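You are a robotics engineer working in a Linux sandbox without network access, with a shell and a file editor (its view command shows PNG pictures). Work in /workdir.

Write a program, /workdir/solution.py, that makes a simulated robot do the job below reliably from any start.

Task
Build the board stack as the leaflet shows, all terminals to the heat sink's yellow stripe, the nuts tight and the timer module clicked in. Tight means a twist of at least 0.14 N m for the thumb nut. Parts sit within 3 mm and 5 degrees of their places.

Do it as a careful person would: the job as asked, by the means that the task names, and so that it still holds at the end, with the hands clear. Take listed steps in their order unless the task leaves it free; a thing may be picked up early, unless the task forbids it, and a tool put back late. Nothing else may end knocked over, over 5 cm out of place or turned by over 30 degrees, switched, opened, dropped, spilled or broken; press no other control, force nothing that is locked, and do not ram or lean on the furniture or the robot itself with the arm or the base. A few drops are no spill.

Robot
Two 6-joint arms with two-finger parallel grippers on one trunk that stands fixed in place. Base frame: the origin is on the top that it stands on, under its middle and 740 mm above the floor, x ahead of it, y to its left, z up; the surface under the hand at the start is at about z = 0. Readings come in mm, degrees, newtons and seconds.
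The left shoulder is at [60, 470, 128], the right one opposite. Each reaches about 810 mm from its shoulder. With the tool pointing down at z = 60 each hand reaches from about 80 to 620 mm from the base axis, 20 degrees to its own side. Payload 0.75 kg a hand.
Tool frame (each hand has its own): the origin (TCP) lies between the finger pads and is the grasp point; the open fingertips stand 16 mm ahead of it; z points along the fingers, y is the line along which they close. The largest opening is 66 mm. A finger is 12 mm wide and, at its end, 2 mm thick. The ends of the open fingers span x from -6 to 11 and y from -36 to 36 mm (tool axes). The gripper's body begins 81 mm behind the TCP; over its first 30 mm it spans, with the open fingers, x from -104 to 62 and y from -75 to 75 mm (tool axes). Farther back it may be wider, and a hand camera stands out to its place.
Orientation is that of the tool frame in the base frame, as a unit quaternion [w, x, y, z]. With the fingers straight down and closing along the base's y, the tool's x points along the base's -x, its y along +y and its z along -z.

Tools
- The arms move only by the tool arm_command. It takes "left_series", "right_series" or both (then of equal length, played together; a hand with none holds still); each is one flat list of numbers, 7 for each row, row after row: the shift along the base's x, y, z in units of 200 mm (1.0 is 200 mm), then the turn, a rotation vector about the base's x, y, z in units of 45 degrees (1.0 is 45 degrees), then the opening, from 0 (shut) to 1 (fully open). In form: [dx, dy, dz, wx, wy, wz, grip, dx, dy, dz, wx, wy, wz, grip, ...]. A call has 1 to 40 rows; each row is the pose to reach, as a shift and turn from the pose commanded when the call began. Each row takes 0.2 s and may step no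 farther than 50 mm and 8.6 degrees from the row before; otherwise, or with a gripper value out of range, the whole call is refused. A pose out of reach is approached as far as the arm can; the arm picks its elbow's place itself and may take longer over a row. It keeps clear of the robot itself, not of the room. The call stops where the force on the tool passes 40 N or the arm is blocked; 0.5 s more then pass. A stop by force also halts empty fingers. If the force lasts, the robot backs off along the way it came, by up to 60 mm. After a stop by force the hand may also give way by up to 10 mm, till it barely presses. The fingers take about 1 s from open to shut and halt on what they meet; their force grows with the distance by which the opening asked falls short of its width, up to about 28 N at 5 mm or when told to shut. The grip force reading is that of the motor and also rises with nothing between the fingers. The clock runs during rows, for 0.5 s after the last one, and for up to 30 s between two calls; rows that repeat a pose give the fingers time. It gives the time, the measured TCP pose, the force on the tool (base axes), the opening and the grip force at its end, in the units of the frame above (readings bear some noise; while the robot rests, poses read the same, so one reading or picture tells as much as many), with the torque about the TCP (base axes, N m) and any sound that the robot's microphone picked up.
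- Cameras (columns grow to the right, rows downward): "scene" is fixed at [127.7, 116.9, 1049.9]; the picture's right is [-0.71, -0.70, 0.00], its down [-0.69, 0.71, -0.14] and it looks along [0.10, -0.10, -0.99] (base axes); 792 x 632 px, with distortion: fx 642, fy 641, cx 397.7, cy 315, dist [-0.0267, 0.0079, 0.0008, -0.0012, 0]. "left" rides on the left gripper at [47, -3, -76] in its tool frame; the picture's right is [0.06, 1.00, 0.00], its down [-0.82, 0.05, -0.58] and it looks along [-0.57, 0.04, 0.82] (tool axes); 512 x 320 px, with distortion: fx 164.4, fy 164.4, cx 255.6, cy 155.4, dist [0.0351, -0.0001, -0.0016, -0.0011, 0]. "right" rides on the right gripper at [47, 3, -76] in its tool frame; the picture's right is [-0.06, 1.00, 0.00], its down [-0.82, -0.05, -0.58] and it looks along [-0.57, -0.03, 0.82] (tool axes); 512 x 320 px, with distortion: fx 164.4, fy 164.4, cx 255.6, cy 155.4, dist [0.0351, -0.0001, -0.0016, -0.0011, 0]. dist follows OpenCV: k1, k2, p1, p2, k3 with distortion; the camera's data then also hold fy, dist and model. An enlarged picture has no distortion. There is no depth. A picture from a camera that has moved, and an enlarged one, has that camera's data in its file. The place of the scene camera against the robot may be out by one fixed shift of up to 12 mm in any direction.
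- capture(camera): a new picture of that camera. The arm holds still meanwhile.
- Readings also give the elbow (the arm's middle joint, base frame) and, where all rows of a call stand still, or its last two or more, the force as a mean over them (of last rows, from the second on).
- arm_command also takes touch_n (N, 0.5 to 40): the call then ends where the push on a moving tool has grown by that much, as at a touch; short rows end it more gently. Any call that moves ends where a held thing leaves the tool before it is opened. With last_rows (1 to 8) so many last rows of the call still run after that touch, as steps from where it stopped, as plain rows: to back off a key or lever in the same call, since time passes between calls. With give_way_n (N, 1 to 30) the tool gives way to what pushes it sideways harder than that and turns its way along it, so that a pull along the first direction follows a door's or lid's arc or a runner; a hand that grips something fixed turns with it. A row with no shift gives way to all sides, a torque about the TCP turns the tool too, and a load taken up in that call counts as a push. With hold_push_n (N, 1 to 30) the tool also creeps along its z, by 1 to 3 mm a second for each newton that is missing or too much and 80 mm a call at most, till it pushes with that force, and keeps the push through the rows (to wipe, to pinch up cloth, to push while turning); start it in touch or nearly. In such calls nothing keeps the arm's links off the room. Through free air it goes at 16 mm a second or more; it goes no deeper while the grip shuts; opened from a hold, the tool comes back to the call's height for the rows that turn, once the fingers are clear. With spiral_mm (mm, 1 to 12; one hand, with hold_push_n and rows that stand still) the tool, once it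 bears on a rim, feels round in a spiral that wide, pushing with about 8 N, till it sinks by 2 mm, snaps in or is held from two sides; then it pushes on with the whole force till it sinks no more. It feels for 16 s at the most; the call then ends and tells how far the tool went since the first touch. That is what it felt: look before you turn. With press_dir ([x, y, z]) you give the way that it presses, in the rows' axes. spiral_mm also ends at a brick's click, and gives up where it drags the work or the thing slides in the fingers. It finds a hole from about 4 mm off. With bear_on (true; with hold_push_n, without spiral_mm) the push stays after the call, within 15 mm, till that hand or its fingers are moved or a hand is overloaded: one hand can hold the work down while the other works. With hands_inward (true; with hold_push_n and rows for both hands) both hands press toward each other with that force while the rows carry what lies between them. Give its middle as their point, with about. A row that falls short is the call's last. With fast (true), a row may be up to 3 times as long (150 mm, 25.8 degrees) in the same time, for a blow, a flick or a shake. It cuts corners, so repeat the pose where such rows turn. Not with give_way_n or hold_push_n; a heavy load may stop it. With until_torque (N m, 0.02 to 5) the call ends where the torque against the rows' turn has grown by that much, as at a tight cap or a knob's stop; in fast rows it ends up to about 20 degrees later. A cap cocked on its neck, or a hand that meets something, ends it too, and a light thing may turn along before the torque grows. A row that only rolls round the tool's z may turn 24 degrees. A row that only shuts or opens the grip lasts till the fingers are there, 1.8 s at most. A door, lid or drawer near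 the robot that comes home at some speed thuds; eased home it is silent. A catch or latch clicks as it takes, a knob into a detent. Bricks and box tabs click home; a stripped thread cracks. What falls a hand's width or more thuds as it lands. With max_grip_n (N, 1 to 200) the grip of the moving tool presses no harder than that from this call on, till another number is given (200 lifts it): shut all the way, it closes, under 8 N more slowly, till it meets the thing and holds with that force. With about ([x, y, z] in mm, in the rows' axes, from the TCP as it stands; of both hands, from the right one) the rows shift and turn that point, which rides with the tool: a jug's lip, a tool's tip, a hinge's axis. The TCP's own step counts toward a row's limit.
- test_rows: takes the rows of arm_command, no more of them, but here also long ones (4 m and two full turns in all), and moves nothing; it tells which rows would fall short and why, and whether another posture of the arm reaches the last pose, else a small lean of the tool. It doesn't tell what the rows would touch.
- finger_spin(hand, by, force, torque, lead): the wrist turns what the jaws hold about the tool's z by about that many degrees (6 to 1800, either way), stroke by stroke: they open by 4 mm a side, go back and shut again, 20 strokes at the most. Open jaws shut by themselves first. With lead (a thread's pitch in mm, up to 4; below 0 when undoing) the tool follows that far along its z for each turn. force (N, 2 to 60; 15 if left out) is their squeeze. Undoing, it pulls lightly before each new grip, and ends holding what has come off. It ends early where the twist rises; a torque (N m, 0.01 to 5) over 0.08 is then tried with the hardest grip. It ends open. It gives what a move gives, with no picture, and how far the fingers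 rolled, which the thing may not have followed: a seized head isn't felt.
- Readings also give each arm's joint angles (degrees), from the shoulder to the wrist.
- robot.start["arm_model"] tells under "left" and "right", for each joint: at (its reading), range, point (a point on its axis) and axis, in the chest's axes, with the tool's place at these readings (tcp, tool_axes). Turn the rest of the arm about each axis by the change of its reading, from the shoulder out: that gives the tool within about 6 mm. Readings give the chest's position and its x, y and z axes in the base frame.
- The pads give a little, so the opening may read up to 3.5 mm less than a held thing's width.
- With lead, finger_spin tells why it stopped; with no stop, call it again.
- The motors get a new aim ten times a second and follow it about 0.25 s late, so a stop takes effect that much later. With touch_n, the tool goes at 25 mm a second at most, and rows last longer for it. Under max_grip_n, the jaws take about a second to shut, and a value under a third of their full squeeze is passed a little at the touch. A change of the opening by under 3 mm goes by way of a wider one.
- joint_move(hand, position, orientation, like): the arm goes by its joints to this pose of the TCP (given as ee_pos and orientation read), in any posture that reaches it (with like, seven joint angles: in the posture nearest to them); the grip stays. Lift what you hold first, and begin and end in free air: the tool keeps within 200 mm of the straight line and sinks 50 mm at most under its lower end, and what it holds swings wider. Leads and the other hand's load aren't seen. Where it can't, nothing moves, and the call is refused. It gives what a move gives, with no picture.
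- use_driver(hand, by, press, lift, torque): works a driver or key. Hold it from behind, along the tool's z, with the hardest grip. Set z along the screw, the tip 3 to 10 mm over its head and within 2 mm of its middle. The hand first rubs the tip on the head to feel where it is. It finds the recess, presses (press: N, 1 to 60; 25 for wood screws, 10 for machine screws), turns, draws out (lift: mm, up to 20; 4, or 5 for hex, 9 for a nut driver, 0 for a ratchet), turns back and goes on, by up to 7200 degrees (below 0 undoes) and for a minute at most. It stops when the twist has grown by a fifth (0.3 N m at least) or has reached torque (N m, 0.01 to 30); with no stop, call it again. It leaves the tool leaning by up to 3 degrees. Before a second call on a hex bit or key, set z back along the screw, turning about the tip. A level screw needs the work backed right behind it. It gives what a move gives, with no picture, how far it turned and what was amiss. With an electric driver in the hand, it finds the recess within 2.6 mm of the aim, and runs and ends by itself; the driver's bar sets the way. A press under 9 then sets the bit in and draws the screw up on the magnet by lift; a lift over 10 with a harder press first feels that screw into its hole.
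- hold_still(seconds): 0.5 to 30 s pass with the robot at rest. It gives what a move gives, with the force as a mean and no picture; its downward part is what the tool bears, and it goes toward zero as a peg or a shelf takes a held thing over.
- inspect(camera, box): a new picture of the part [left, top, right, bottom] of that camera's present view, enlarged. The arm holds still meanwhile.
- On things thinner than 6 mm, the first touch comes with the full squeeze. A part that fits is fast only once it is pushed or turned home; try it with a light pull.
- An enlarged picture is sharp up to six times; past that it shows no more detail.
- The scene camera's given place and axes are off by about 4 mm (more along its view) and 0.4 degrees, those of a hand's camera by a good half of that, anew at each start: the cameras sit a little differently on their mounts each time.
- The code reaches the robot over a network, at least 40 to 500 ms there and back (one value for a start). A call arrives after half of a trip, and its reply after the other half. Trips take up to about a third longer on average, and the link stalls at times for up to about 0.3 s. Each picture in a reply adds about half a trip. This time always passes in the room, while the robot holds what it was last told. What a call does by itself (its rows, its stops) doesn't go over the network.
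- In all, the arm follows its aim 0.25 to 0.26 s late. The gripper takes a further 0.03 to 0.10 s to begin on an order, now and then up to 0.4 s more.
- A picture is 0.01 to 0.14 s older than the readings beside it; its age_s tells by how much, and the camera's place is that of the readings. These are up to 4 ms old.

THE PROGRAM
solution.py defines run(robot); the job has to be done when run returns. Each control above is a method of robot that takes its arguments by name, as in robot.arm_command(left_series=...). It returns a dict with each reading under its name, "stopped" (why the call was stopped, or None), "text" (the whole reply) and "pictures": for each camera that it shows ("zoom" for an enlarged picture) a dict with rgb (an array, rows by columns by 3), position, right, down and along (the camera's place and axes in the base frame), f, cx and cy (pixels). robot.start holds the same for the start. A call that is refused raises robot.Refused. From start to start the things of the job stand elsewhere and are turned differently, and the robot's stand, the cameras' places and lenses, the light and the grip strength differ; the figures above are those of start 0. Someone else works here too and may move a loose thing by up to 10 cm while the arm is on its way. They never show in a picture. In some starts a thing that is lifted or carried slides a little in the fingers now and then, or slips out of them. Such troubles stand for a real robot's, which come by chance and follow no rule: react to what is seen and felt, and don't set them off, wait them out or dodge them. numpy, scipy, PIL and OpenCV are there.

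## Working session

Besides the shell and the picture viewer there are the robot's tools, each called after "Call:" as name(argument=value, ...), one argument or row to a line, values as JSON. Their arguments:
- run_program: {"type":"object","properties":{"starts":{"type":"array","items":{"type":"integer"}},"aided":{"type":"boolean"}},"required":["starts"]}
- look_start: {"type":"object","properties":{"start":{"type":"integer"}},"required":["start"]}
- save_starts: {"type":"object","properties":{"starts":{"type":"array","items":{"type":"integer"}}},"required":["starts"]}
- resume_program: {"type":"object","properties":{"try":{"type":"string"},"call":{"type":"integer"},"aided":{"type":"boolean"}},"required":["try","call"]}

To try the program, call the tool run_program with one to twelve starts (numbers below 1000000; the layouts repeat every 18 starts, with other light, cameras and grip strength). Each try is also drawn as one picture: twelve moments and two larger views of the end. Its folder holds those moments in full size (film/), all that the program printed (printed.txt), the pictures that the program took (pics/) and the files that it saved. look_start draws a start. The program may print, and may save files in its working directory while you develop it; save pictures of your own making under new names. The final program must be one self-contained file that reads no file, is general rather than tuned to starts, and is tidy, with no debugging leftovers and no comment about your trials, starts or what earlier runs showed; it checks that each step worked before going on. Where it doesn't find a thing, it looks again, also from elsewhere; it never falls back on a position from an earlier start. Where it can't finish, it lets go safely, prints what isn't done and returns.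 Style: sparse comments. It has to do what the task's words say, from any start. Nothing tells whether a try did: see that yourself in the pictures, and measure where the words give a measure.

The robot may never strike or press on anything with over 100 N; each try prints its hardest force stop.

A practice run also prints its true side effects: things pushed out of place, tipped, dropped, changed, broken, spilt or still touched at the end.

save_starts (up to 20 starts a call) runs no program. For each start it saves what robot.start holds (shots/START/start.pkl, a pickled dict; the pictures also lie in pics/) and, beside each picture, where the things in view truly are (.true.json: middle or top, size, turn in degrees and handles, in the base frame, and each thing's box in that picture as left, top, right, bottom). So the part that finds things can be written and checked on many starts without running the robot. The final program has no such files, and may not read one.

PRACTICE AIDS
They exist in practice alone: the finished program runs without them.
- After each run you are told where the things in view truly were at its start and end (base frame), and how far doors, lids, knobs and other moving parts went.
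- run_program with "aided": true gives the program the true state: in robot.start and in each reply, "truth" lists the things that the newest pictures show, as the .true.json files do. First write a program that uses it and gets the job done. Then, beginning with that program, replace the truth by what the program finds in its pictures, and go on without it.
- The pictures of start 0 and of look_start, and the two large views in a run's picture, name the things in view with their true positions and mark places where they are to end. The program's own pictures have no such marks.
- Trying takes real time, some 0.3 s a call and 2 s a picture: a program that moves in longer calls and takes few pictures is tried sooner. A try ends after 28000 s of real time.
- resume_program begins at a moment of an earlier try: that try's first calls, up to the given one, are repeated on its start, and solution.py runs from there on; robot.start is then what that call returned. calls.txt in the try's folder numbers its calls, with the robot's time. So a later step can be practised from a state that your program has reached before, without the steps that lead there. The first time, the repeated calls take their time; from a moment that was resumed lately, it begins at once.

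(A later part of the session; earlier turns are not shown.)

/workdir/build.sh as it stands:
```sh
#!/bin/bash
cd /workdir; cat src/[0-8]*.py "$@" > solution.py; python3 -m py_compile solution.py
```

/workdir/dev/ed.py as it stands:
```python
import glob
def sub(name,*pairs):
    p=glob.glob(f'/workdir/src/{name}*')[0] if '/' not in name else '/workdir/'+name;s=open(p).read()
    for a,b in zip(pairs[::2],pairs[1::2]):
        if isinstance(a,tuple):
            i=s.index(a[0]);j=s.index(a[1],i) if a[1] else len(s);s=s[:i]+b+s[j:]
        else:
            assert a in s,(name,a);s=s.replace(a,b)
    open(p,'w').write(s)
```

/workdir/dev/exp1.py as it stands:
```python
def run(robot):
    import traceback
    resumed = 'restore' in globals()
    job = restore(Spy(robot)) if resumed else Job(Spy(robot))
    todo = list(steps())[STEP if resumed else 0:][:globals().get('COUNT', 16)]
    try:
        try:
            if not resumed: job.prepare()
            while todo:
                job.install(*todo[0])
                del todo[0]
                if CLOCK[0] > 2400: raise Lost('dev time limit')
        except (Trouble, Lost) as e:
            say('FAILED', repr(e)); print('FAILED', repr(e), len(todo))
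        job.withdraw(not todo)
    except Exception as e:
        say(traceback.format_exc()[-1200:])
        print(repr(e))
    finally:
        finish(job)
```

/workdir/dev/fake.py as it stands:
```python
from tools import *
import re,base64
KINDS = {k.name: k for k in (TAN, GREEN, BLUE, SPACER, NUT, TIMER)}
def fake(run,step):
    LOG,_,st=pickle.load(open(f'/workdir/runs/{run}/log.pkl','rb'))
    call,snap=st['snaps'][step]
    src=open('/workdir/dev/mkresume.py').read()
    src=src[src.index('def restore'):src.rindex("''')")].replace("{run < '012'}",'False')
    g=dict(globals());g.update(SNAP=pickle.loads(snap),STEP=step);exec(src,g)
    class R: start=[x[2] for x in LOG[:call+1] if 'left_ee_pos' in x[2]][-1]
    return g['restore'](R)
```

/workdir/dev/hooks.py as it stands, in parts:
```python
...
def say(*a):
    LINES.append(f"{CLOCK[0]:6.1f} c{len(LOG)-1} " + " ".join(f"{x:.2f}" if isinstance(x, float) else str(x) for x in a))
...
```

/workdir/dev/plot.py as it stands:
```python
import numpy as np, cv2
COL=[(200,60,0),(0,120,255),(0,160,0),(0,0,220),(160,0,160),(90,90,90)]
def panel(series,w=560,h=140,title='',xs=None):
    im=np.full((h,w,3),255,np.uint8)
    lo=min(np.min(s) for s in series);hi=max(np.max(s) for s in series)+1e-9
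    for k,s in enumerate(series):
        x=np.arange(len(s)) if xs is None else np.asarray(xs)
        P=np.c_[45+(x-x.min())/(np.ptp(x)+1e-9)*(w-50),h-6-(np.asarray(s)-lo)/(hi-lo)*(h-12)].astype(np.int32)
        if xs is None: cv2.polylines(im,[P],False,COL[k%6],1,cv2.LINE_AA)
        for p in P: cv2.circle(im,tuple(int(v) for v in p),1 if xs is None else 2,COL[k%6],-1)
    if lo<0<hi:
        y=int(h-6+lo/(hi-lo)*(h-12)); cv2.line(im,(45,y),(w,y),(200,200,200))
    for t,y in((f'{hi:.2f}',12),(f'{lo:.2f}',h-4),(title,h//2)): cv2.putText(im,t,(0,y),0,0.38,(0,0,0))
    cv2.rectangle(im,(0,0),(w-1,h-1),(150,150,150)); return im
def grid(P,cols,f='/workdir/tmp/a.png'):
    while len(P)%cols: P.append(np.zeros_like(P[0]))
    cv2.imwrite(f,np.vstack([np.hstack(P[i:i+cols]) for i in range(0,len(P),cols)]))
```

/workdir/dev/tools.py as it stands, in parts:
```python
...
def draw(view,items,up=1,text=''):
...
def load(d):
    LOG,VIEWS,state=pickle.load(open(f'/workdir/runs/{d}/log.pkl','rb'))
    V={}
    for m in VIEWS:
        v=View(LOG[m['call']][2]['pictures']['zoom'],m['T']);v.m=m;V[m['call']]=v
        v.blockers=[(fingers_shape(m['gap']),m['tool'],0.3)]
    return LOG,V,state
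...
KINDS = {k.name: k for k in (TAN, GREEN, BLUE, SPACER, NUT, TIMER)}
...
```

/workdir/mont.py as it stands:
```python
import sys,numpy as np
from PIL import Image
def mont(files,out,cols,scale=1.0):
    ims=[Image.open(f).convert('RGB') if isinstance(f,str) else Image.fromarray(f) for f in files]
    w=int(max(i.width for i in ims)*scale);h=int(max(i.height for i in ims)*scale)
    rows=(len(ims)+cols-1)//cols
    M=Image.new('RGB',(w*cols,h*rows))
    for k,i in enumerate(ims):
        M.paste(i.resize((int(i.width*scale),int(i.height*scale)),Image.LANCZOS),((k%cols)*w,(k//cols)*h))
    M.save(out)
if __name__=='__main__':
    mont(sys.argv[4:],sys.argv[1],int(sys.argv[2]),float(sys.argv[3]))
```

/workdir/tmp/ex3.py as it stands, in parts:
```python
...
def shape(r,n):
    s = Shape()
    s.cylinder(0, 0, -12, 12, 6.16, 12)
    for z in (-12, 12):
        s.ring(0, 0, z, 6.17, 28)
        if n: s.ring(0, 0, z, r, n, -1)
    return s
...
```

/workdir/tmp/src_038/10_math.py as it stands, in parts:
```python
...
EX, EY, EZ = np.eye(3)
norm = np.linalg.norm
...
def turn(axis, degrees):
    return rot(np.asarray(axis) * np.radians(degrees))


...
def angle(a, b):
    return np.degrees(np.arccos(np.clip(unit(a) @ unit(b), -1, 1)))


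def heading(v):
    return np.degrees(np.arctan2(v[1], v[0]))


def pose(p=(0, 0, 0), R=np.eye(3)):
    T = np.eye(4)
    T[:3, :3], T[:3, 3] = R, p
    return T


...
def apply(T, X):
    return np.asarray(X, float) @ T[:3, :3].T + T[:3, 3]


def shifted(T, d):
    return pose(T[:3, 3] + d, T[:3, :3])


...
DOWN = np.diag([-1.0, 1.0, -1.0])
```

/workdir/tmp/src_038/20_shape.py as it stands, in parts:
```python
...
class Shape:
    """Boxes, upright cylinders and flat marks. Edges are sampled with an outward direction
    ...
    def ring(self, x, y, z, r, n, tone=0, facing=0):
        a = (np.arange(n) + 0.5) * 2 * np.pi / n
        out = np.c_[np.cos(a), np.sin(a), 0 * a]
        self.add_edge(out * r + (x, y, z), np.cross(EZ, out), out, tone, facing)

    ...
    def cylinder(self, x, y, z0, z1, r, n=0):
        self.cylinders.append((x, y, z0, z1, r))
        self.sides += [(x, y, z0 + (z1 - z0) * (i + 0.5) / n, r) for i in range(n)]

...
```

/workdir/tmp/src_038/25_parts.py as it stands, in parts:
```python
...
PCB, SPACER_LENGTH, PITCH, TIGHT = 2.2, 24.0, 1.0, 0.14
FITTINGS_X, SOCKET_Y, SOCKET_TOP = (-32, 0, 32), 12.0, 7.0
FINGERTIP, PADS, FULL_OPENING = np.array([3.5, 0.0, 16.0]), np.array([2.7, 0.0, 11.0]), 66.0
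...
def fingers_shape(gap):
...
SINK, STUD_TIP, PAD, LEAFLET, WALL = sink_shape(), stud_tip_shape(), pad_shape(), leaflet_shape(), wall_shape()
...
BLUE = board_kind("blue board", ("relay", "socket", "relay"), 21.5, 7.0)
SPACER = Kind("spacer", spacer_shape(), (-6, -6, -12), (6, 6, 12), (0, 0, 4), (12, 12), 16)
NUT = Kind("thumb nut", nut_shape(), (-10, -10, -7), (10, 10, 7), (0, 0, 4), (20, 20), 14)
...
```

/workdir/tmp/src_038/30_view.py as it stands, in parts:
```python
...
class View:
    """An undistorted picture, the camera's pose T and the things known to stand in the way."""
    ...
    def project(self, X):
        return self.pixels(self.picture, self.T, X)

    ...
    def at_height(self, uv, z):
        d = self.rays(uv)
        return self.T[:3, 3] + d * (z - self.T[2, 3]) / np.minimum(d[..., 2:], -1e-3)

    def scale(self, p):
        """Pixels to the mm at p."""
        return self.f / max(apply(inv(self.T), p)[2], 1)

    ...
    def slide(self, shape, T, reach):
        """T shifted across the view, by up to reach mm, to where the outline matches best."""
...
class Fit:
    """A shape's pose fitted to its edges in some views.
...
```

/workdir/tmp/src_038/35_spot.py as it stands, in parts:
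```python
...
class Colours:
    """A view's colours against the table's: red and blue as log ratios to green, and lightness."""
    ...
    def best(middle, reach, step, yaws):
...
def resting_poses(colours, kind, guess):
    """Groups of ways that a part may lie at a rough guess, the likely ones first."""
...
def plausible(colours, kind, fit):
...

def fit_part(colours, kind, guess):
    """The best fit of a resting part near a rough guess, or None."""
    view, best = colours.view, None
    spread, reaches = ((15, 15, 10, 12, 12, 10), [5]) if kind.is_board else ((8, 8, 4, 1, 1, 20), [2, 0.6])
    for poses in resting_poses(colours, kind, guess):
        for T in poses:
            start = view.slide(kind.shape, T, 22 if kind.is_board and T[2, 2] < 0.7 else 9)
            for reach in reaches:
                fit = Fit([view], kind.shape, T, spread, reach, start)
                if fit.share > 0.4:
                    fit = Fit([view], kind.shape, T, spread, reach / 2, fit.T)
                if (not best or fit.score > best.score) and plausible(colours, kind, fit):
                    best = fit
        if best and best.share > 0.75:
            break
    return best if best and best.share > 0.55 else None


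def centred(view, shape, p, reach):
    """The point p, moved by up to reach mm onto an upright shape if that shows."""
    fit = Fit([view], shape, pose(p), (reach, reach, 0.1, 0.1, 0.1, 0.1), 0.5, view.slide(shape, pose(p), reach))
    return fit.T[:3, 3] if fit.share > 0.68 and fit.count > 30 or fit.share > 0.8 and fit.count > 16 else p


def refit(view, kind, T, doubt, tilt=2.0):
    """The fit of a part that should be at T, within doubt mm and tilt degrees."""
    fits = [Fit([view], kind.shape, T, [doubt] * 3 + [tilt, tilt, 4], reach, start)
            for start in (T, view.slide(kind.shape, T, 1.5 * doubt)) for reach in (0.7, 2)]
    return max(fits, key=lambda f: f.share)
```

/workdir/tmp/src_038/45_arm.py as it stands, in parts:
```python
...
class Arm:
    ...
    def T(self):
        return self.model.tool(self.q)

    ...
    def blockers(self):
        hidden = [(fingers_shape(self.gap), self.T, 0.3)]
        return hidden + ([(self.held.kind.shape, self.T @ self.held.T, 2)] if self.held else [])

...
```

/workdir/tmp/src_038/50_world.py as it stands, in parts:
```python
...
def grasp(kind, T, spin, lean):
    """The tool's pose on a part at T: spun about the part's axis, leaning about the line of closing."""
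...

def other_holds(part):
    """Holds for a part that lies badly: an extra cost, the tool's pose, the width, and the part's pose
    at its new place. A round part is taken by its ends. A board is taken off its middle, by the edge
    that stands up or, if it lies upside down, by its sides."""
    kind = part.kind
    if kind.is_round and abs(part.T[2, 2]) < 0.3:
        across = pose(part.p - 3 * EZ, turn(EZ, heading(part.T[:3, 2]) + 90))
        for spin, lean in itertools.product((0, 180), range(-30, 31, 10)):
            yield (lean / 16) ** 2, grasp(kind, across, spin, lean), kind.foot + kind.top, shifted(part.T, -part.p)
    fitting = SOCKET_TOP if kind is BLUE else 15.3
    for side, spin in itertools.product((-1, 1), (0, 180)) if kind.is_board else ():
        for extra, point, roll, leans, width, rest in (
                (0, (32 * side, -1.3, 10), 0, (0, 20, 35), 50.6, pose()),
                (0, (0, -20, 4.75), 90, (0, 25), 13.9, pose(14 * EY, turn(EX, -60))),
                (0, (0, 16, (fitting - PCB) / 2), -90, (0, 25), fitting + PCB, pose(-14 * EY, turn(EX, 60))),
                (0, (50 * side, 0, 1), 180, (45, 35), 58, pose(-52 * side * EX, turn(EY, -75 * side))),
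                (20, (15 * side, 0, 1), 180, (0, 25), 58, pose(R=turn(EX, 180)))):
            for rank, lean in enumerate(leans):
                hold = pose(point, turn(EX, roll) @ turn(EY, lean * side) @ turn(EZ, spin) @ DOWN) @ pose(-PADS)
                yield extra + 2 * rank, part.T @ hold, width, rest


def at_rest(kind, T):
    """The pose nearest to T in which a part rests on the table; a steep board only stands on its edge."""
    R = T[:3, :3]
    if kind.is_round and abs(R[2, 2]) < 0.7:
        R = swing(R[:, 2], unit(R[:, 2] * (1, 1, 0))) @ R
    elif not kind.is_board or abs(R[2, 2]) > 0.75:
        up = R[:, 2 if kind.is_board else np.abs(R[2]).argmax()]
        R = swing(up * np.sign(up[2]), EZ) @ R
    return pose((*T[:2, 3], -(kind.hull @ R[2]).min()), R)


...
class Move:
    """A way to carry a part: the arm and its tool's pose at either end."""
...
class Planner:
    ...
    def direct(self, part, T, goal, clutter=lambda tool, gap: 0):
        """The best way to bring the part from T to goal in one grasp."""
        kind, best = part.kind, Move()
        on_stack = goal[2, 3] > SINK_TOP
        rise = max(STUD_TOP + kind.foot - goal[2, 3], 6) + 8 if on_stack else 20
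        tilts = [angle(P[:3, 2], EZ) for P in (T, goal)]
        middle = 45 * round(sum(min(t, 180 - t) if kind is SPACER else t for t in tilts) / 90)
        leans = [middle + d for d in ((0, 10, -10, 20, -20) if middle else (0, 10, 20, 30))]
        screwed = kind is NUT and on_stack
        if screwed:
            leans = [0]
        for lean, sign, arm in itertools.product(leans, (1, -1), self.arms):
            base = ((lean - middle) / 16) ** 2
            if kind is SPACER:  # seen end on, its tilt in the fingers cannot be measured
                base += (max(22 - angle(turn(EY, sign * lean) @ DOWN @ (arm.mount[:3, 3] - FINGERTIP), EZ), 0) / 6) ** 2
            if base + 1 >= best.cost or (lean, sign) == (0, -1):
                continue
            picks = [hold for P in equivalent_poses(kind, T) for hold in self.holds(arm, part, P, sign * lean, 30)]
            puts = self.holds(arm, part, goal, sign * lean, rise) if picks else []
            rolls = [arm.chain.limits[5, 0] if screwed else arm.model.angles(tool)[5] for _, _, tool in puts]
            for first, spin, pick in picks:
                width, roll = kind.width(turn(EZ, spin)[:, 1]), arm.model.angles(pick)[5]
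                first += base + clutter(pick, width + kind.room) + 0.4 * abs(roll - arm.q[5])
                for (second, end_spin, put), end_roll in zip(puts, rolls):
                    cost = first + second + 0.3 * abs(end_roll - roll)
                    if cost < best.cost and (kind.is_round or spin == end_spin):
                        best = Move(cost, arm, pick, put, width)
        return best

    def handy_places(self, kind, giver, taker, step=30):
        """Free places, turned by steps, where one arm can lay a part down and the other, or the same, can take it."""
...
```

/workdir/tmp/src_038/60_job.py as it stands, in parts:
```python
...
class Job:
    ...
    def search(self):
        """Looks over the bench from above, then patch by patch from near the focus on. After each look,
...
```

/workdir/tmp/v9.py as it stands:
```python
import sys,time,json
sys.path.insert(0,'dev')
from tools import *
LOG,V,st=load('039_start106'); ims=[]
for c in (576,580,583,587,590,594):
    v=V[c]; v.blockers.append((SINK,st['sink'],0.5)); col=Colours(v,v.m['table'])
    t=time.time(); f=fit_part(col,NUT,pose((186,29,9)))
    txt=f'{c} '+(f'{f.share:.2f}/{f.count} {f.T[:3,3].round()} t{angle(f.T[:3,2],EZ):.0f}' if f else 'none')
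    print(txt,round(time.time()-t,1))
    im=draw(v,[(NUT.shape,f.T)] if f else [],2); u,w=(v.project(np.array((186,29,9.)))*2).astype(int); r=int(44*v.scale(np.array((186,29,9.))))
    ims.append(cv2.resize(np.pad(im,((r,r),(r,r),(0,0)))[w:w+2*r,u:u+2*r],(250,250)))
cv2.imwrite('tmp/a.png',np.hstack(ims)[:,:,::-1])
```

View /workdir/tmp/a.png

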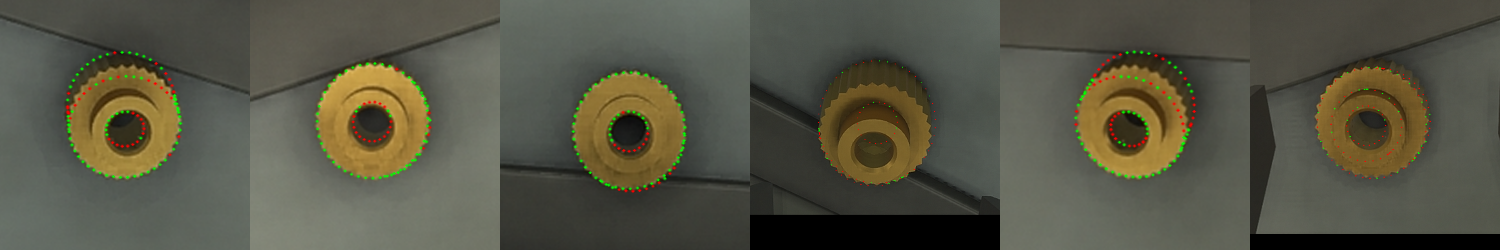

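```bash
cd /workdir && python3 - <<'EOF'
import sys
sys.path.insert(0,'dev')
from ed import sub
sub('35','''                    fit = Fit([view], kind.shape, T, spread, reach / 2, fit.T)
''','''                    fit = Fit([view], kind.shape, T, spread, reach / 2, fit.T)
                if 0.4 < fit.share < 0.85 and not kind.is_board:
                    leaning = Fit([view], kind.shape, T, (8, 8, 4, 10, 10, 20), reach, fit.T)
                    fit = leaning if leaning.share > max(fit.share + 0.1, 0.8) else fit
''')
sub('50',('def other_holds(part):','def at_rest('),'''def small_part_holds(part):
    """Holds for a small part that lies badly, from above or by its ends: an extra cost, the tool's pose,
    the width, and the part's pose at its new place."""
    kind, rest = part.kind, shifted(part.T, -part.p)
    for spin, lean in itertools.product(kind.spins, range(45, 316, 15)):
        tool = grasp(kind, part.T, spin, lean)
        if tool[2, 2] < -0.85 and abs(tool[2, 1]) < 0.2:
            yield 40 + 30 * tool[2, 2], tool, kind.width(turn(EZ, spin)[:, 1]), rest
    if kind.is_round and abs(part.T[2, 2]) < 0.3:
        across = pose(part.p - 3 * EZ, turn(EZ, heading(part.T[:3, 2]) + 90))
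        for spin, lean in itertools.product((0, 180), range(-30, 31, 10)):
            yield (lean / 16) ** 2, grasp(kind, across, spin, lean), kind.foot + kind.top, rest


def board_holds(part):
    """The same for a board: off its middle, by the edge that stands up or, upside down, by its sides."""
    fitting = SOCKET_TOP if part.kind is BLUE else 15.3
    for side, spin in itertools.product((-1, 1), (0, 180)):
        for extra, point, roll, leans, width, rest in (
                (0, (32 * side, -1.3, 10), 0, (0, 20, 35), 50.6, pose()),
                (0, (0, -20, 4.75), 90, (0, 25), 13.9, pose(14 * EY, turn(EX, -60))),
                (0, (0, 16, (fitting - PCB) / 2), -90, (0, 25), fitting + PCB, pose(-14 * EY, turn(EX, 60))),
                (0, (50 * side, 0, 1), 180, (45, 35), 58, pose(-52 * side * EX, turn(EY, -75 * side))),
                (20, (15 * side, 0, 1), 180, (0, 25), 58, pose(R=turn(EX, 180)))):
            for rank, lean in enumerate(leans):
                hold = pose(point, turn(EX, roll) @ turn(EY, lean * side) @ turn(EZ, spin) @ DOWN) @ pose(-PADS)
                yield extra + 2 * rank, part.T @ hold, width, rest


''','''        kind, best = part.kind, Move()
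        for arm in self.arms:
            places = list(self.handy_places(kind, arm, arm))
            for extra, pick, width, rest in other_holds(part):
''','''        kind, best = part.kind, Move()
        holds = list(board_holds(part) if kind.is_board else small_part_holds(part))
        for arm in self.arms:
            places = list(self.handy_places(kind, arm, arm))
            for extra, pick, width, rest in holds:
''')
EOF
python3 tmp/v9.py; cat tmp/v4.py; cat dev/mkresume.py; ls tmp/sets | tr '\n' ' ' | cut -c1-600; ls tmp/*.py dev/*.py | tr '\n' ' '
```

```text
576 0.70/74 [189.  30.   5.] t25 4.3
580 0.84/73 [187.  29.   4.] t1 0.1
583 0.88/100 [187.  30.  10.] t168 0.1
587 0.91/125 [186.  29.  10.] t167 0.1
590 0.67/71 [189.  28.   5.] t25 3.9
594 0.85/88 [188.  29.   5.] t15 5.3
import sys,time,json
sys.path.insert(0,'dev')
from fake import *
cs=(('035_start84',0,50,TAN,(272.9,-17.4,28.2)),('035_start87',10,368,BLUE,(211,95.7,4.2)),('035_start91',5,194,GREEN,(161,103,4.2)),('035_start83',10,488,BLUE,(475,-35,4.2)),('035_start95',5,181,GREEN,(300,30,60)),('035_start94',5,161,GREEN,(75,-10,4.2)))
for r,step,c,kind,p in cs:
    LOG,V,st=load(r); job=fake(r,step); w=job.world
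    sc=[x[2] for x in LOG[:c] if x[0]=="capture"][-1]; job.robot=type("R",(),{"capture":staticmethod(lambda camera: sc)}); w.take_in(job.scene_view()); v=V[c]; v.blockers.append((SINK,st['sink'],0.5)); col=Colours(v,v.m['table'])
    t=time.time(); f=fit_part(col,kind,pose(p)); t1=time.time()
    part=Part(kind,f.T); part.fitted=True
    w.parts=[q for q in w.parts if q.kind is not kind]+[part]
    goal=w.sink@pose(list(steps())[step][1])
    try: m=job.plan(part,goal,col)
    except Trouble as e: print(r,e); continue
    print(r,f'{f.share:.2f}/{f.count} tilt {angle(f.T[:3,2],EZ):.0f}',m.arm.hand,round(m.cost,1),'w',m.width,'grip',apply(inv(part.T)@m.pick,PADS).round(),'leans',round(angle(m.pick[:3,2],-EZ)),round(angle(m.put[:3,2],-EZ)),m.put[:3,3].round(),np.degrees(m.arm.model.angles(m.pick)).round(),np.degrees(m.arm.model.angles(m.put)).round(),round(t1-t,1),round(time.time()-t1,1))
import sys,pickle,base64
run,step=sys.argv[1],int(sys.argv[2])
LOG,V,st=pickle.load(open(f'/workdir/runs/{run}/log.pkl','rb'))
call,snap=st['snaps'][step]
print('resume at call',call+st.get('base',0))
open('/workdir/tmp/snap.py','w').write(f'''
import base64
SNAP, STEP = pickle.loads(base64.b64decode({base64.b64encode(snap)!r})), {step}
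def restore(robot):
    job = Job.__new__(Job)
    job.robot, job.arms = robot, []
    for hand, (x, sightings, mount, stated, table, sent, opening, lens, chain) in zip(HANDS, SNAP['arms']):
        a = Arm.__new__(Arm)
        a.robot, a.hand, a.chain = robot, hand, Chain.__new__(Chain)
        a.chain.__dict__.update(chain)
        a.model = Calibration(a.chain)
        a.model.x, a.model.sightings = x, sightings
        a.model.stand, a.model.tip = a.model.ends(x)
        a.mount, a.stated_mount, a.table, a.sent, a.opening, a.held, a.slack = mount, stated, table, sent, opening, None, 0.75 * a.FRICTION
        a.lens = dict(lens, rgb=np.zeros((320, 512, 3), np.uint8))
        a.sounds = []; a.unsure = 0.2; a.note(robot.start)
        if {run < '012'}: a.sent = a.command(a.chain.angles(a.sent) + np.radians([0, -0.5, 0.5, 0, 0, 0]))
        job.arms.append(a)
    w = job.world = World(SNAP['sink'], [a.chain.shoulder for a in job.arms])
    w.leaflet, w.bare = SNAP['leaflet'], np.unpackbits(SNAP['bare'])[:len(TABLE)].astype(bool)
    for name, T, fitted in SNAP['parts']:
        p = Part(KINDS[name], T); p.fitted = fitted; w.parts.append(p)
    for kind, at in list(steps())[:STEP]:
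        w.add_to_stack(kind, at)
    job.planner = Planner(w, job.arms)
    job.busy = SNAP['busy'] and job.arms[HANDS.index(SNAP['busy'])]
    job.clicked = False; job.overview = None; job.focus = w.sink[:3, 3]; job.last_try = None; job.searching = iter(()); w.base = SNAP.get('base', pose())
    return job
''')
025_start18.pkl 025_start19.pkl 025_start21.pkl 025_start22.pkl 025_start24.pkl 025_start25.pkl 025_start26.pkl 025_start29.pkl 025_start31.pkl 025_start32.pkl 025_start33.pkl 025_start35.pkl 026_start17.pkl 026_start21.pkl 026_start22.pkl 026_start23.pkl 026_start25.pkl 026_start27.pkl 026_start28.pkl 026_start30.pkl 026_start31.pkl 026_start33.pkl 026_start34.pkl 026_start35.pkl 028_start21.pkl 028_start22.pkl 028_start23.pkl 028_start28.pkl 028_start31.pkl 028_start35.pkl 028_start36.pkl 028_start37.pkl 028_start38.pkl 028_start42.pkl 028_start44.pkl 028_start47.pkl 030_start21.pkl 030_star
dev/base.py dev/digest.py dev/ed.py dev/exp1.py dev/exp2.py dev/exp3.py dev/exp4.py dev/exp5.py dev/exp6.py dev/fake.py dev/hooks.py dev/lint.py dev/mkfingers.py dev/mkresume.py dev/mkset.py dev/moved.py dev/nuts.py dev/plot.py dev/rows.py dev/sab.py dev/sab2.py dev/show.py dev/tools.py dev/world.py tmp/an.py tmp/an2.py tmp/an3.py tmp/bd.py tmp/bd2.py tmp/c1.py tmp/c2.py tmp/c3.py tmp/c4.py tmp/c5.py tmp/c6.py tmp/cf.py tmp/col.py tmp/col2.py tmp/det.py tmp/det2.py tmp/df.py tmp/dyn.py tmp/e.py tmp/e1.py tmp/e2.py tmp/e3.py tmp/ends.py tmp/ex.py tmp/ex2.py tmp/ex3.py tmp/fg.py tmp/fg2.py tmp/fg3.py tmp/fg4.py tmp/fr.py tmp/fr2.py tmp/held.py tmp/hs.py tmp/kin.py tmp/kin2.py tmp/kp.py tmp/late.py tmp/map.py tmp/ns.py tmp/pp.py tmp/pp2.py tmp/pp3.py tmp/pr.py tmp/pr2.py tmp/pr3.py tmp/pr4.py tmp/prof.py tmp/sag.py tmp/sag2.py tmp/snap.py tmp/solution_036.py tmp/sp.py tmp/st.py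 tmp/stud.py tmp/t.py tmp/t1.py tmp/t10.py tmp/t2.py tmp/t3.py tmp/t4.py tmp/t5.py tmp/t6.py tmp/t7.py tmp/t8.py tmp/t9.py tmp/tim.py tmp/tm.py tmp/tq.py tmp/tq2.py tmp/tr.py tmp/v.py tmp/v1.py tmp/v2.py tmp/v3.py tmp/v4.py tmp/v5.py tmp/v6.py tmp/v7.py tmp/v8.py tmp/v9.py tmp/van.py tmp/w.py 
```

```bash
cd /workdir && cat runs/03[349]_*/say.txt | grep "fit_part thumb nut" | grep -v NONE | awk '{printf "%.1f %s\n", $6-0.049, ($NF>150?"down":($NF<10?"up":"other"))}' | sort | uniq -c | tr '\n' ';'; cat > tmp/v10.py <<'EOF'
import sys,time,json
sys.path.insert(0,'dev')
from tools import *
LOG,V,st=load('039_start106'); ims=[]
for c in (576,580,583,587,590,594):
    v=V[c]; v.blockers.append((SINK,st['sink'],0.5)); col=Colours(v,v.m['table']); out=[];best=None
    for tilt in (0,15,165,180):
        fs=[]
        for yaw in range(0,360,60) if tilt%180 else (0,):
            T=pose((186,29,9),turn(EZ,yaw)@turn(EY,tilt)); s=v.slide(NUT.shape,T,9)
            for reach in (2,0.6):
                f=Fit([v],NUT.shape,T,(8,8,4,10,10,20),reach,s); f=Fit([v],NUT.shape,T,(8,8,4,10,10,20),reach/2,f.T); fs.append(f)
        f=max(fs,key=lambda f:f.score); out.append(f'{tilt}: {f.share:.2f}/{f.count} t{angle(f.T[:3,2],EZ):.0f} z{f.T[2,3]:.0f} s{f.score:.0f}')
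        if tilt==165: best=f
    print(c,*out,sep=' | ')
    im=draw(v,[(NUT.shape,best.T)],2); u,w=(v.project(np.array((186,29,9.)))*2).astype(int); r=int(34*v.scale(np.array((186,29,9.))))
    ims.append(cv2.resize(np.pad(im,((r,r),(r,r),(0,0)))[w:w+2*r,u:u+2*r],(250,250)))
cv2.imwrite('tmp/a.png',np.hstack(ims)[:,:,::-1])
EOF
echo; python3 tmp/v10.py
```

```text
      1 0.6 down;      5 0.7 down;      7 0.8 down;     14 0.8 up;      2 0.9 down;    120 0.9 up;      8 1.0 up;
576 | 0: 0.60/50 t7 z6 s6 | 15: 0.76/80 t14 z5 s27 | 165: 0.72/100 t169 z9 s28 | 180: 0.69/77 t172 z7 s17
580 | 0: 0.83/69 t3 z4 s33 | 15: 0.86/72 t8 z4 s39 | 165: 0.85/97 t175 z9 s51 | 180: 0.85/95 t175 z9 s49
583 | 0: 0.89/74 t13 z5 s47 | 15: 0.90/77 t12 z5 s49 | 165: 0.91/103 t167 z10 s71 | 180: 0.88/100 t168 z10 s61
587 | 0: 0.71/79 t4 z6 s20 | 15: 0.92/96 t11 z5 s70 | 165: 0.92/127 t166 z10 s91 | 180: 0.91/126 t167 z10 s88
590 | 0: 0.54/45 t7 z8 s4 | 15: 0.71/75 t13 z4 s20 | 165: 0.78/103 t170 z8 s38 | 180: 0.78/102 t170 z8 s37
594 | 0: 0.75/62 t5 z3 s19 | 15: 0.83/86 t14 z5 s42 | 165: 0.96/132 t169 z9 s114 | 180: 0.74/83 t175 z8 s25
```

View /workdir/tmp/a.png

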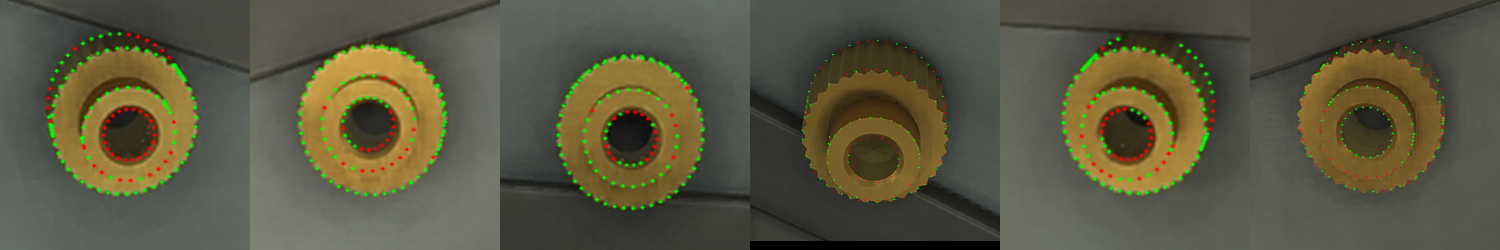

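```bash
cd /workdir && cat > tmp/mk2.py <<'EOF'
import sys,re
sys.path.insert(0,'dev')
from tools import *
out=[]
for r in sys.argv[2:]:
    want=[]
    for l in open(f'runs/{r}/say.txt'):
        m=re.search(r'c(\d+) +fit_part (thumb nut|spacer|timer module) [0-9.]+ \d+ \[(.*?)\].*TRUTH (thumb nut|spacer|timer module) \[(.*?)\] yaw (\S+) tilt (\d+)',l)
        if m and m[2]==m[4]:
            p=np.array(m[3].split(),float); tp=np.array(m[5].split(','),float)
            if norm(p-tp)<28 and (int(m[7]) not in (0,180) or m[2]!='spacer' or int(m[1])%5==0): want.append((int(m[1]),m[2],p,tp,int(m[7])))
    if not want: continue
    LOG,V,st=load(r)
    for c,name,p,tp,tilt in want:
        pic=dict(LOG[c][2]['pictures']['zoom']); pic['rgb']=cv2.imencode('.png',np.asarray(pic['rgb']))[1]
        out.append(dict(run=r,call=c,name=name,p=p,tp=tp,tilt=tilt,pic=pic,m=V[c].m,sink=st['sink']))
pickle.dump(out,open(sys.argv[1],'wb')); print(len(out))
EOF
ls runs | grep -E "^03[23459]_" > tmp/list.txt; n=$(wc -l < tmp/list.txt); (head -$((n/2)) tmp/list.txt | xargs python3 tmp/mk2.py tmp/small1.pkl &) ; tail -$((n-n/2)) tmp/list.txt | xargs python3 tmp/mk2.py tmp/small2.pkl; sleep 8
cat > tmp/v11.py <<'EOF'
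import sys,time
sys.path.insert(0,'dev')
from tools import *
def small():
    for f in sys.argv[1:] or ('tmp/small1.pkl','tmp/small2.pkl'):
        for c in pickle.load(open(f,'rb')):
            m=c['m'];yield dict(c,view=View({**c['pic'],'rgb':cv2.imdecode(c['pic']['rgb'],1)},m['T'],[(fingers_shape(m['gap']),m['tool'],0.3),(SINK,c['sink'],.5)]))
if __name__=='__main__':
  def nut(rb,rc=6,zb=-7):
    s = Shape(slack=0.9)
    s.cylinder(0, 0, -1.7, 7, 9.65, 6)
    s.cylinder(0, 0, -7, -1.7, rc, 3)
    for z, r, n, tone in ((7, 9.65, 47, 0), (-1.7, 9.65, 47, 0), (-7, rc, 28, 0), (7, 3.3, 22, 0), (zb, rb, 22, 0)): s.ring(0, 0, z, r, n, tone)
    return s
  cs=[c for c in small() if 'nut' in c['name'] and c['tilt']==180]
  for rb,rc in ((3.3,6),(3.6,6),(3.8,6),(4,6),(3.8,5.8),(3.8,6.2)):
    sh=nut(rb,rc); r=[]
    for c in cs:
        T=pose(c['p'],turn(EX,180)); f=Fit([c['view']],sh,T,(8,8,4,1,1,20),1); r.append(f.share)
    print(rb,rc,len(r),np.mean(r).round(3),np.min(r).round(2))
EOF
python3 tmp/v11.py
```

```text
209
246
3.3 6 12 0.89 0.84
3.6 6 12 0.882 0.82
3.8 6 12 0.863 0.76
4 6 12 0.858 0.76
3.8 5.8 12 0.841 0.73
3.8 6.2 12 0.864 0.75
```

```bash
cd /workdir && python3 - <<'EOF'
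import sys
sys.path.insert(0,'dev')
from ed import sub
sub('35','''                if 0.4 < fit.share < 0.85 and not kind.is_board:
                    leaning = Fit([view], kind.shape, T, (8, 8, 4, 10, 10, 20), reach, fit.T)
                    fit = leaning if leaning.share > max(fit.share + 0.1, 0.8) else fit
''','''                if 0.35 < fit.share < 0.85 and not kind.is_board:
                    leaning = Fit([view], kind.shape, T, (8, 8, 4, 10, 10, 20), reach, fit.T)
                    fit = leaning if leaning.score > 1.6 * fit.score and leaning.share > 0.68 else fit
''')
EOF
cat > tmp/v12.py <<'EOF'
import sys,time
sys.path[:0]=['dev','tmp']
import tools
from v11 import *
new=fit_part; ns=dict(tools.__dict__); exec(open('tmp/src_038/35_spot.py').read(),ns); old=ns['fit_part']
res=[]
for c in small():
    kind=KINDS[c['name']]; v=c['view']; col=Colours(v,c['m']['table'])
    g=pose(v.at_height(v.project(c['p']),kind.foot+2)) if c['p'][2]<25 else pose(c['p'])
    row=[c['run'][2:].replace('_start','/'),c['call'],c['name'][:3],c['tilt']]
    for fn in (old,new):
        t=time.time(); f=fn(col,kind,g)
        if not f: row+=[(99,0,0,0,0)]; continue
        a=angle(f.T[:3,2],EZ); e=abs(a-c['tilt']); e=min(e,abs(180-a-c['tilt'])) if kind is SPACER else e
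        row+=[(round(e),round(f.share,2),f.count,round(float(apply(f.T,np.vstack(kind.shape.edges)[:,:3])[:,2].min()),1),round(time.time()-t,1))]
    res.append(row)
pickle.dump(res,open(sys.argv[1]+'.res','wb'))
EOF
cat > tmp/v13.sh <<'EOF'
python3 tmp/v12.py tmp/small1.pkl & python3 tmp/v12.py tmp/small2.pkl; wait
python3 - <<'E'
import pickle,numpy as np
R=sum((pickle.load(open(f'tmp/small{i}.pkl.res','rb')) for i in (1,2)),[])
for n in ('thu','spa','tim'):
    r=[x for x in R if x[2]==n]; print(n,len(r),'bad old/new',[sum(x[k][0]>5 for x in r) for k in (4,5)],'low',np.percentile([x[5][3] for x in r if x[5][0]<=5],(0,2,10,50)))
for x in R:
    if x[5][0]>5: print(*x)
E
EOF
bash tmp/v13.sh
```

```text
thu 241 bad old/new [14, 15] low [-1.6  -1.05 -0.6   0.1 ]
spa 136 bad old/new [0, 0] low [-3.  -1.5 -1.2 -0.4]
tim 78 bad old/new [0, 0] low [2.7   3.608 4.1   4.7  ]
2/51 549 thu 0 (0, 0.83, 86, 0.4, 0.1) (11, 1.0, 83, -2.1, 0.1)
2/59 326 thu 0 (0, 0.85, 87, 0.5, 0.1) (8, 0.99, 82, -1.2, 0.1)
2/60 421 thu 180 (180, 0.93, 64, -4.0, 0.1) (180, 0.93, 64, -4.0, 0.1)
2/60 457 thu 180 (180, 1.0, 69, -4.2, 0.1) (180, 1.0, 69, -4.2, 0.1)
3/64 530 thu 0 (0, 0.83, 85, 0.4, 0.1) (8, 1.0, 83, -1.7, 0.1)
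4/71 488 thu 0 (0, 0.84, 87, 0.0, 0.1) (8, 1.0, 83, -1.7, 0.1)
4/78 300 thu 0 (0, 0.83, 85, 0.3, 0.1) (9, 1.0, 83, -1.5, 0.1)
5/89 611 thu 0 (0, 0.84, 87, 0.6, 0.1) (10, 0.98, 80, -1.5, 0.1)
5/93 597 thu 180 (180, 1.0, 69, 1.5, 0.1) (180, 1.0, 69, 1.5, 0.1)
9/106 325 thu 168 (168, 0.81, 56, -3.1, 0.1) (8, 0.76, 86, 0.6, 0.1)
9/106 576 thu 168 (143, 0.71, 75, -3.6, 3.3) (155, 0.76, 79, -3.1, 4.8)
9/106 580 thu 168 (167, 0.84, 73, -2.9, 0.1) (167, 0.84, 73, -2.9, 0.1)
9/106 594 thu 168 (12, 0.72, 97, 0.8, 4.2) (153, 0.83, 86, -3.4, 5.0)
9/112 383 thu 0 (0, 0.85, 88, 0.9, 0.1) (8, 1.0, 87, -0.6, 0.1)
9/118 554 thu 0 (0, 0.83, 86, 0.5, 0.1) (9, 1.0, 85, -1.4, 0.1)
```

```bash
cd /workdir && python3 - <<'EOF'
import sys
sys.path.insert(0,'dev')
from ed import sub
sub('35',('def fit_part(colours, kind, guess):','def centred('),'''def fit_part(colours, kind, guess):
    """The best fit of a resting part near a rough guess, or None."""
    def merit(fit):  # a nut taken for the wrong way up seems sunk into the table
        sunk = min(apply(fit.T, np.vstack(kind.shape.edges)[:, :3])[:, 2].min(), 0) if kind is NUT else 0
        return fit.score * np.exp(-(sunk / 3) ** 2)

    view, best = colours.view, None
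    spread, reaches = ((15, 15, 10, 12, 12, 10), [5]) if kind.is_board else ((8, 8, 4, 1, 1, 20), [2, 0.6])
    for poses in resting_poses(colours, kind, guess):
        for T in poses:
            start = view.slide(kind.shape, T, 22 if kind.is_board and T[2, 2] < 0.7 else 9)
            for reach in reaches:
                fit = Fit([view], kind.shape, T, spread, reach, start)
                if fit.share > 0.4:
                    fit = Fit([view], kind.shape, T, spread, reach / 2, fit.T)
                if 0.35 < fit.share < 0.76 and not kind.is_board:
                    leaning = Fit([view], kind.shape, T, (8, 8, 4, 10, 10, 20), reach, fit.T)
                    fit = leaning if leaning.score > 1.6 * fit.score and leaning.share > 0.68 else fit
                if (not best or merit(fit) > merit(best)) and plausible(colours, kind, fit):
                    best = fit
        if best and best.share > 0.75:
            break
    return best if best and best.share > 0.55 else None


''')
EOF
bash tmp/v13.sh
```

```text
thu 241 bad old/new [14, 4] low [-1.6   -1.028 -0.6    0.1  ]
spa 136 bad old/new [0, 0] low [-3.  -1.5 -1.2 -0.4]
tim 78 bad old/new [0, 0] low [2.7   3.608 4.1   4.7  ]
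5/93 597 thu 180 (180, 1.0, 69, 1.5, 0.1) (180, 1.0, 69, 1.5, 0.1)
9/106 325 thu 168 (168, 0.81, 56, -3.1, 0.1) (8, 0.76, 86, 0.6, 0.1)
9/106 580 thu 168 (167, 0.84, 73, -2.9, 0.1) (11, 0.77, 89, 1.7, 0.1)
9/106 594 thu 168 (12, 0.72, 97, 0.8, 4.3) (12, 0.72, 97, 0.8, 5.7)
```

```bash
cd /workdir && python3 dev/mkresume.py 039_start106 14 && ./build.sh dev/hooks.py tmp/snap.py dev/exp1.py; sed -n 570,573p runs/039_start106/calls.txt | cut -c1-120
```

```text
resume at call 571
570 1070.7 s arm_command
571 1070.9 s inspect
572 1074.0 s arm_command
573 1074.1 s capture
```

Call:
resume_program(
  try="039_start106",
  call=571,
  aided=true,
)

```text
start 106: the program ran to its end; ended at 1510 s after 223 calls; force stops 0; side effects: none; picture: runs/040_start106/film.png
truly, at the start (base frame, mm): stacking board middle [430.0, 363.0, 9.0], turned -53.0 degrees; stacking board middle [266.0, 388.0, 17.0], turned -28.0 degrees; stacking board middle [84.0, 235.0, 9.0], turned 73.0 degrees; spacer middle [107.0, -33.0, 12.0], turned -49.0 degrees; spacer middle [373.0, 56.0, 12.0], turned -12.0 degrees; spacer middle [374.0, -190.0, 12.0], turned -69.0 degrees; spacer middle [35.0, -102.0, 12.0], turned -24.0 degrees; spacer middle [254.0, 186.0, 12.0], turned -121.0 degrees; spacer middle [160.0, 48.0, 12.0], turned -105.0 degrees; spacer middle [332.0, -336.0, 12.0], turned -3.0 degrees; spacer middle [63.0, -195.0, 12.0], turned -24.0 degrees; thumb nut middle [223.0, -72.0, 7.0], turned -11.0 degrees; thumb nut middle [311.0, -302.0, 13.0], turned 108.0 degrees; thumb nut middle [285.0, -146.0, 13.0], turned -34.0 degrees; thumb nut middle [149.0, 1.0, 7.0], turned -4.0 degrees; timer module middle [144.0, -114.0, 14.0], turned -62.0 degrees
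truly, at the end (base frame, mm): stacking board middle [258.0, 40.0, 41.0], turned -90.0 degrees; stacking board middle [259.0, 39.0, 67.0], turned -90.0 degrees; stacking board middle [258.0, 39.0, 94.0], turned -90.0 degrees; spacer middle [237.0, 102.0, 73.0], turned -28.0 degrees; spacer middle [280.0, -24.0, 46.0], turned -53.0 degrees; spacer middle [280.0, 102.0, 46.0], turned -122.0 degrees; spacer middle [237.0, 102.0, 46.0], turned -103.0 degrees; spacer middle [236.0, -24.0, 46.0], turned 44.0 degrees; thumb nut middle [280.0, 102.0, 94.0], turned -20.0 degrees; thumb nut middle [236.0, 102.0, 94.0], turned -68.0 degrees; thumb nut middle [280.0, -24.0, 94.0], turned 77.0 degrees; thumb nut middle [236.0, -23.0, 94.0], turned 97.0 degrees; timer module middle [144.0, -114.0, 14.0], turned -62.0 degrees; board rest middle [268.0, 300.0, 7.0], turned -90.0 degrees; peg plate middle [261.0, -210.0, 7.0], turned -90.0 degrees; notebook middle [518.0, 520.0, 7.0], turned -96.0 degrees
FAILED Lost('no thumb nut was found') 2
```

```bash
cd /workdir; grep -vE "settle|glide|  move|saw|SCENE|fit_part" runs/040_start106/say.txt | sed -E 's/ +/ /g; s/thumb nut //g; s/yaw [-0-9.]+ //g' | cut -c1-130 | grep -v "grip 66" | head -70
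```

```text
 0.0 c0 STEP 14 (63, -22, 93.60000000000001)
1073.8 c2 plan [186. 28. 9.] right 12.46 stopover leans 14 35 [ 92. -90. 18.]
1080.8 c5 examined [186.6 29.9 9.6] tilt 166.1 0.68/71 TRUTH [193.0, 34.0, 9.0] tilt 168
1080.8 c5 plan [187. 30. 10.] left 23.35 stopover leans 45 55 [ 86. -85. 19.]
1119.2 c9 examined [186.6 29.5 9.1] tilt 162.0 0.64/86 TRUTH [193.0, 34.0, 9.0] tilt 168
1119.2 c9 plan [187. 29. 9.] right 41.93 stopover leans 17 0 [ 391. -342. 16.]
1153.4 c12 examined [187.4 29. 4.9] tilt 11.5 0.64/88 TRUTH [193.0, 34.0, 9.0] tilt 168
1153.4 c12 plan [187. 29. 5.] right 1.30 leans 11 0 [232. -26. 109.]
1155.4 c13 grip 34.00 -> 33.60 0.10
1159.8 c16 examined [187.5 29.8 3.9] tilt 11.5 0.84/87 TRUTH [193.0, 34.0, 9.0] tilt 168
1170.4 c18 grip 0.00 -> 18.80 29.00
1178.7 c21 held [ 2.57 0.03 14.81] tilt 2.22 z 138.93 0.88/82 0.90/84 0.88/82 0.91/86 0.80/76 
1180.9 c23 pinpoint [-0.03 -0.68 -0. 0. 0. 0. ]
1190.6 c28 held [ 2.57 0.01 14.92] tilt 1.65 z 97.12 0.89/85 0.89/84 0.85/80 0.81/76 0.85/81
1196.2 c30 roll [228.79 -30.64 109.36] Tz 0.03 gap 18.70 TRUTH [236.0, -23.0, 100.0] tilt 178
1196.2 c31 held [ 2.64 0.03 14.88] tilt 1.44 z 94.52 0.87/82 0.87/81 0.84/78 0.77/74 0.83/78
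1199.2 c33 grip 30.70 -> 31.00 0.00
1212.2 c42 TROUBLE Slip('the has fallen') 0.58/60 0.59/61 0.62/64 0.66/69
1216.8 c45 newcomers [254. -19.]
1237.9 c53 plan [303. 118. 9.] left 2.77 leans 0 0 [231. -25. 109.]
1251.0 c58 TROUBLE Mistake('the was not where it was expected') 
1251.0 c58 plan [255. 118. 9.] left 32.59 stopover leans 20 20 [117. -23. 22.]
1261.0 c62 TROUBLE Mistake('the was not where it was expected') 
1388.4 c144 STOPPED short ["row 4 (row 4: the arm can't take that pose from this posture; short by 59.0 mm and 5.0 degrees)"]
1389.6 c145 STOPPED short ["row 2 (row 2: the arm can't take that pose from this posture; short by 42.0 mm and 3.0 degrees)"]
1389.6 c146 plan [303. 118. 9.] left 2.77 leans 0 0 [231. -25. 109.]
1400.4 c151 TROUBLE Mistake('the was not where it was expected') 
1403.5 c153 plan [254. 118. 9.] left 33.15 stopover leans 20 20 [117. -23. 22.]
1413.5 c157 TROUBLE Mistake('the was not where it was expected') 
1505.0 c221 FAILED Lost('no was found')
1505.0 c221 TROUBLE None 
```

```bash
cd /workdir && python3 tmp/mk2.py tmp/small3.pkl 040_start106 && python3 - <<'EOF'
import pickle
a=pickle.load(open('tmp/small1.pkl','rb'))+pickle.load(open('tmp/small3.pkl','rb')); pickle.dump(a,open('tmp/small1.pkl','wb'))
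EOF
cat > tmp/v14.py <<'EOF'
import sys,time
sys.path[:0]=['dev','tmp']
from v11 import *
FL=pose(5.3*EZ,turn(EX,180)); up=[];dn=[]
for c in small():
    if 'nut' not in c['name'] or 20<c['tilt']<160: continue
    v=c['view']; col=Colours(v,c['m']['table'])
    f=fit_part(col,NUT,pose(v.at_height(v.project(c['p']),9)))
    if not f: continue
    g=refit(v,NUT,f.T@FL,2,3)
    if f.T[2,2]<0: f,g=g,f
    if c['tilt']>90: dn.append((g.count-f.count,round(f.share,2),round(g.share,2),c['run'][-3:],c['call']))
    else: up.append((g.count-f.count,round(g.share,2)))
print('upright',len(up),sorted(up)[-8:]); print('down',sorted(dn))
r=[]
for run in ('040_start106','039_start112','039_start113','039_start121','039_start119'):
    LOG,V,st=load(run); r=[]
    last={}
    for c,n,T,sh in st['fits']:
        if 'nut' in n and c in V and V[c].m['held'] and sh>last.get(c,(0,0))[1]: last[c]=T,sh
    for c,(T,sh) in last.items():
        v=V[c]; v.blockers.append((SINK,st['sink'],0.5)); f=refit(v,NUT,T,2,3); g=refit(v,NUT,f.T@FL,2,3); r.append(g.count-f.count)
    print(run,r)
EOF
python3 tmp/v14.py
```

```text
6
upright 213 [(-2, 0.75), (0, 0.71), (0, 0.71), (0, 0.71), (0, 0.71), (1, 0.72), (2, 0.73), (4, 0.66)]
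down [(14, 0.85, 0.76, '106', 9), (14, 0.85, 0.76, '106', 325), (17, 0.77, 0.71, '106', 576), (18, 0.84, 0.77, '106', 580), (18, 1.0, 0.9, 't93', 597), (19, 0.94, 0.87, 't60', 421), (20, 0.99, 0.91, 't60', 457), (21, 0.77, 0.73, '106', 12), (22, 0.75, 0.83, '106', 665), (24, 0.75, 0.86, '106', 669), (24, 0.88, 0.83, 't65', 301), (26, 0.89, 0.89, '106', 583), (28, 0.92, 0.9, '106', 587), (29, 0.7, 0.88, '119', 341), (29, 0.88, 0.88, 't60', 427), (29, 0.92, 0.91, '106', 331), (30, 0.61, 0.72, '106', 16), (30, 0.73, 0.77, '106', 590), (31, 0.77, 0.72, '106', 594), (32, 0.89, 0.95, '106', 327), (34, 0.82, 0.87, 't60', 463), (36, 0.77, 0.84, 't93', 599), (38, 0.75, 0.84, 't60', 459), (45, 0.8, 0.93, 't65', 297), (48, 0.79, 0.94, '119', 337), (48, 0.82, 0.96, 't60', 423), (51, 0.8, 0.97, '106', 5)]
040_start106 [21, 33, 30]
039_start112 [-14, -14, -7, -13, -12, -10, -12, -12, -11, -12, -12, -8]
039_start113 [-7, -8, -4, -6, -6, -10, -11, -14, -13, -10, -10, -11, -14]
039_start121 [-5, -10, -5, -11, -13, -11, -13, -7, -7, -7, -10, -11, -8]
039_start119 [-35, -39, -14, -10, -9, -11, -5, -6, -4, -11, -11, -10, -25, -12, -8, -9]
```

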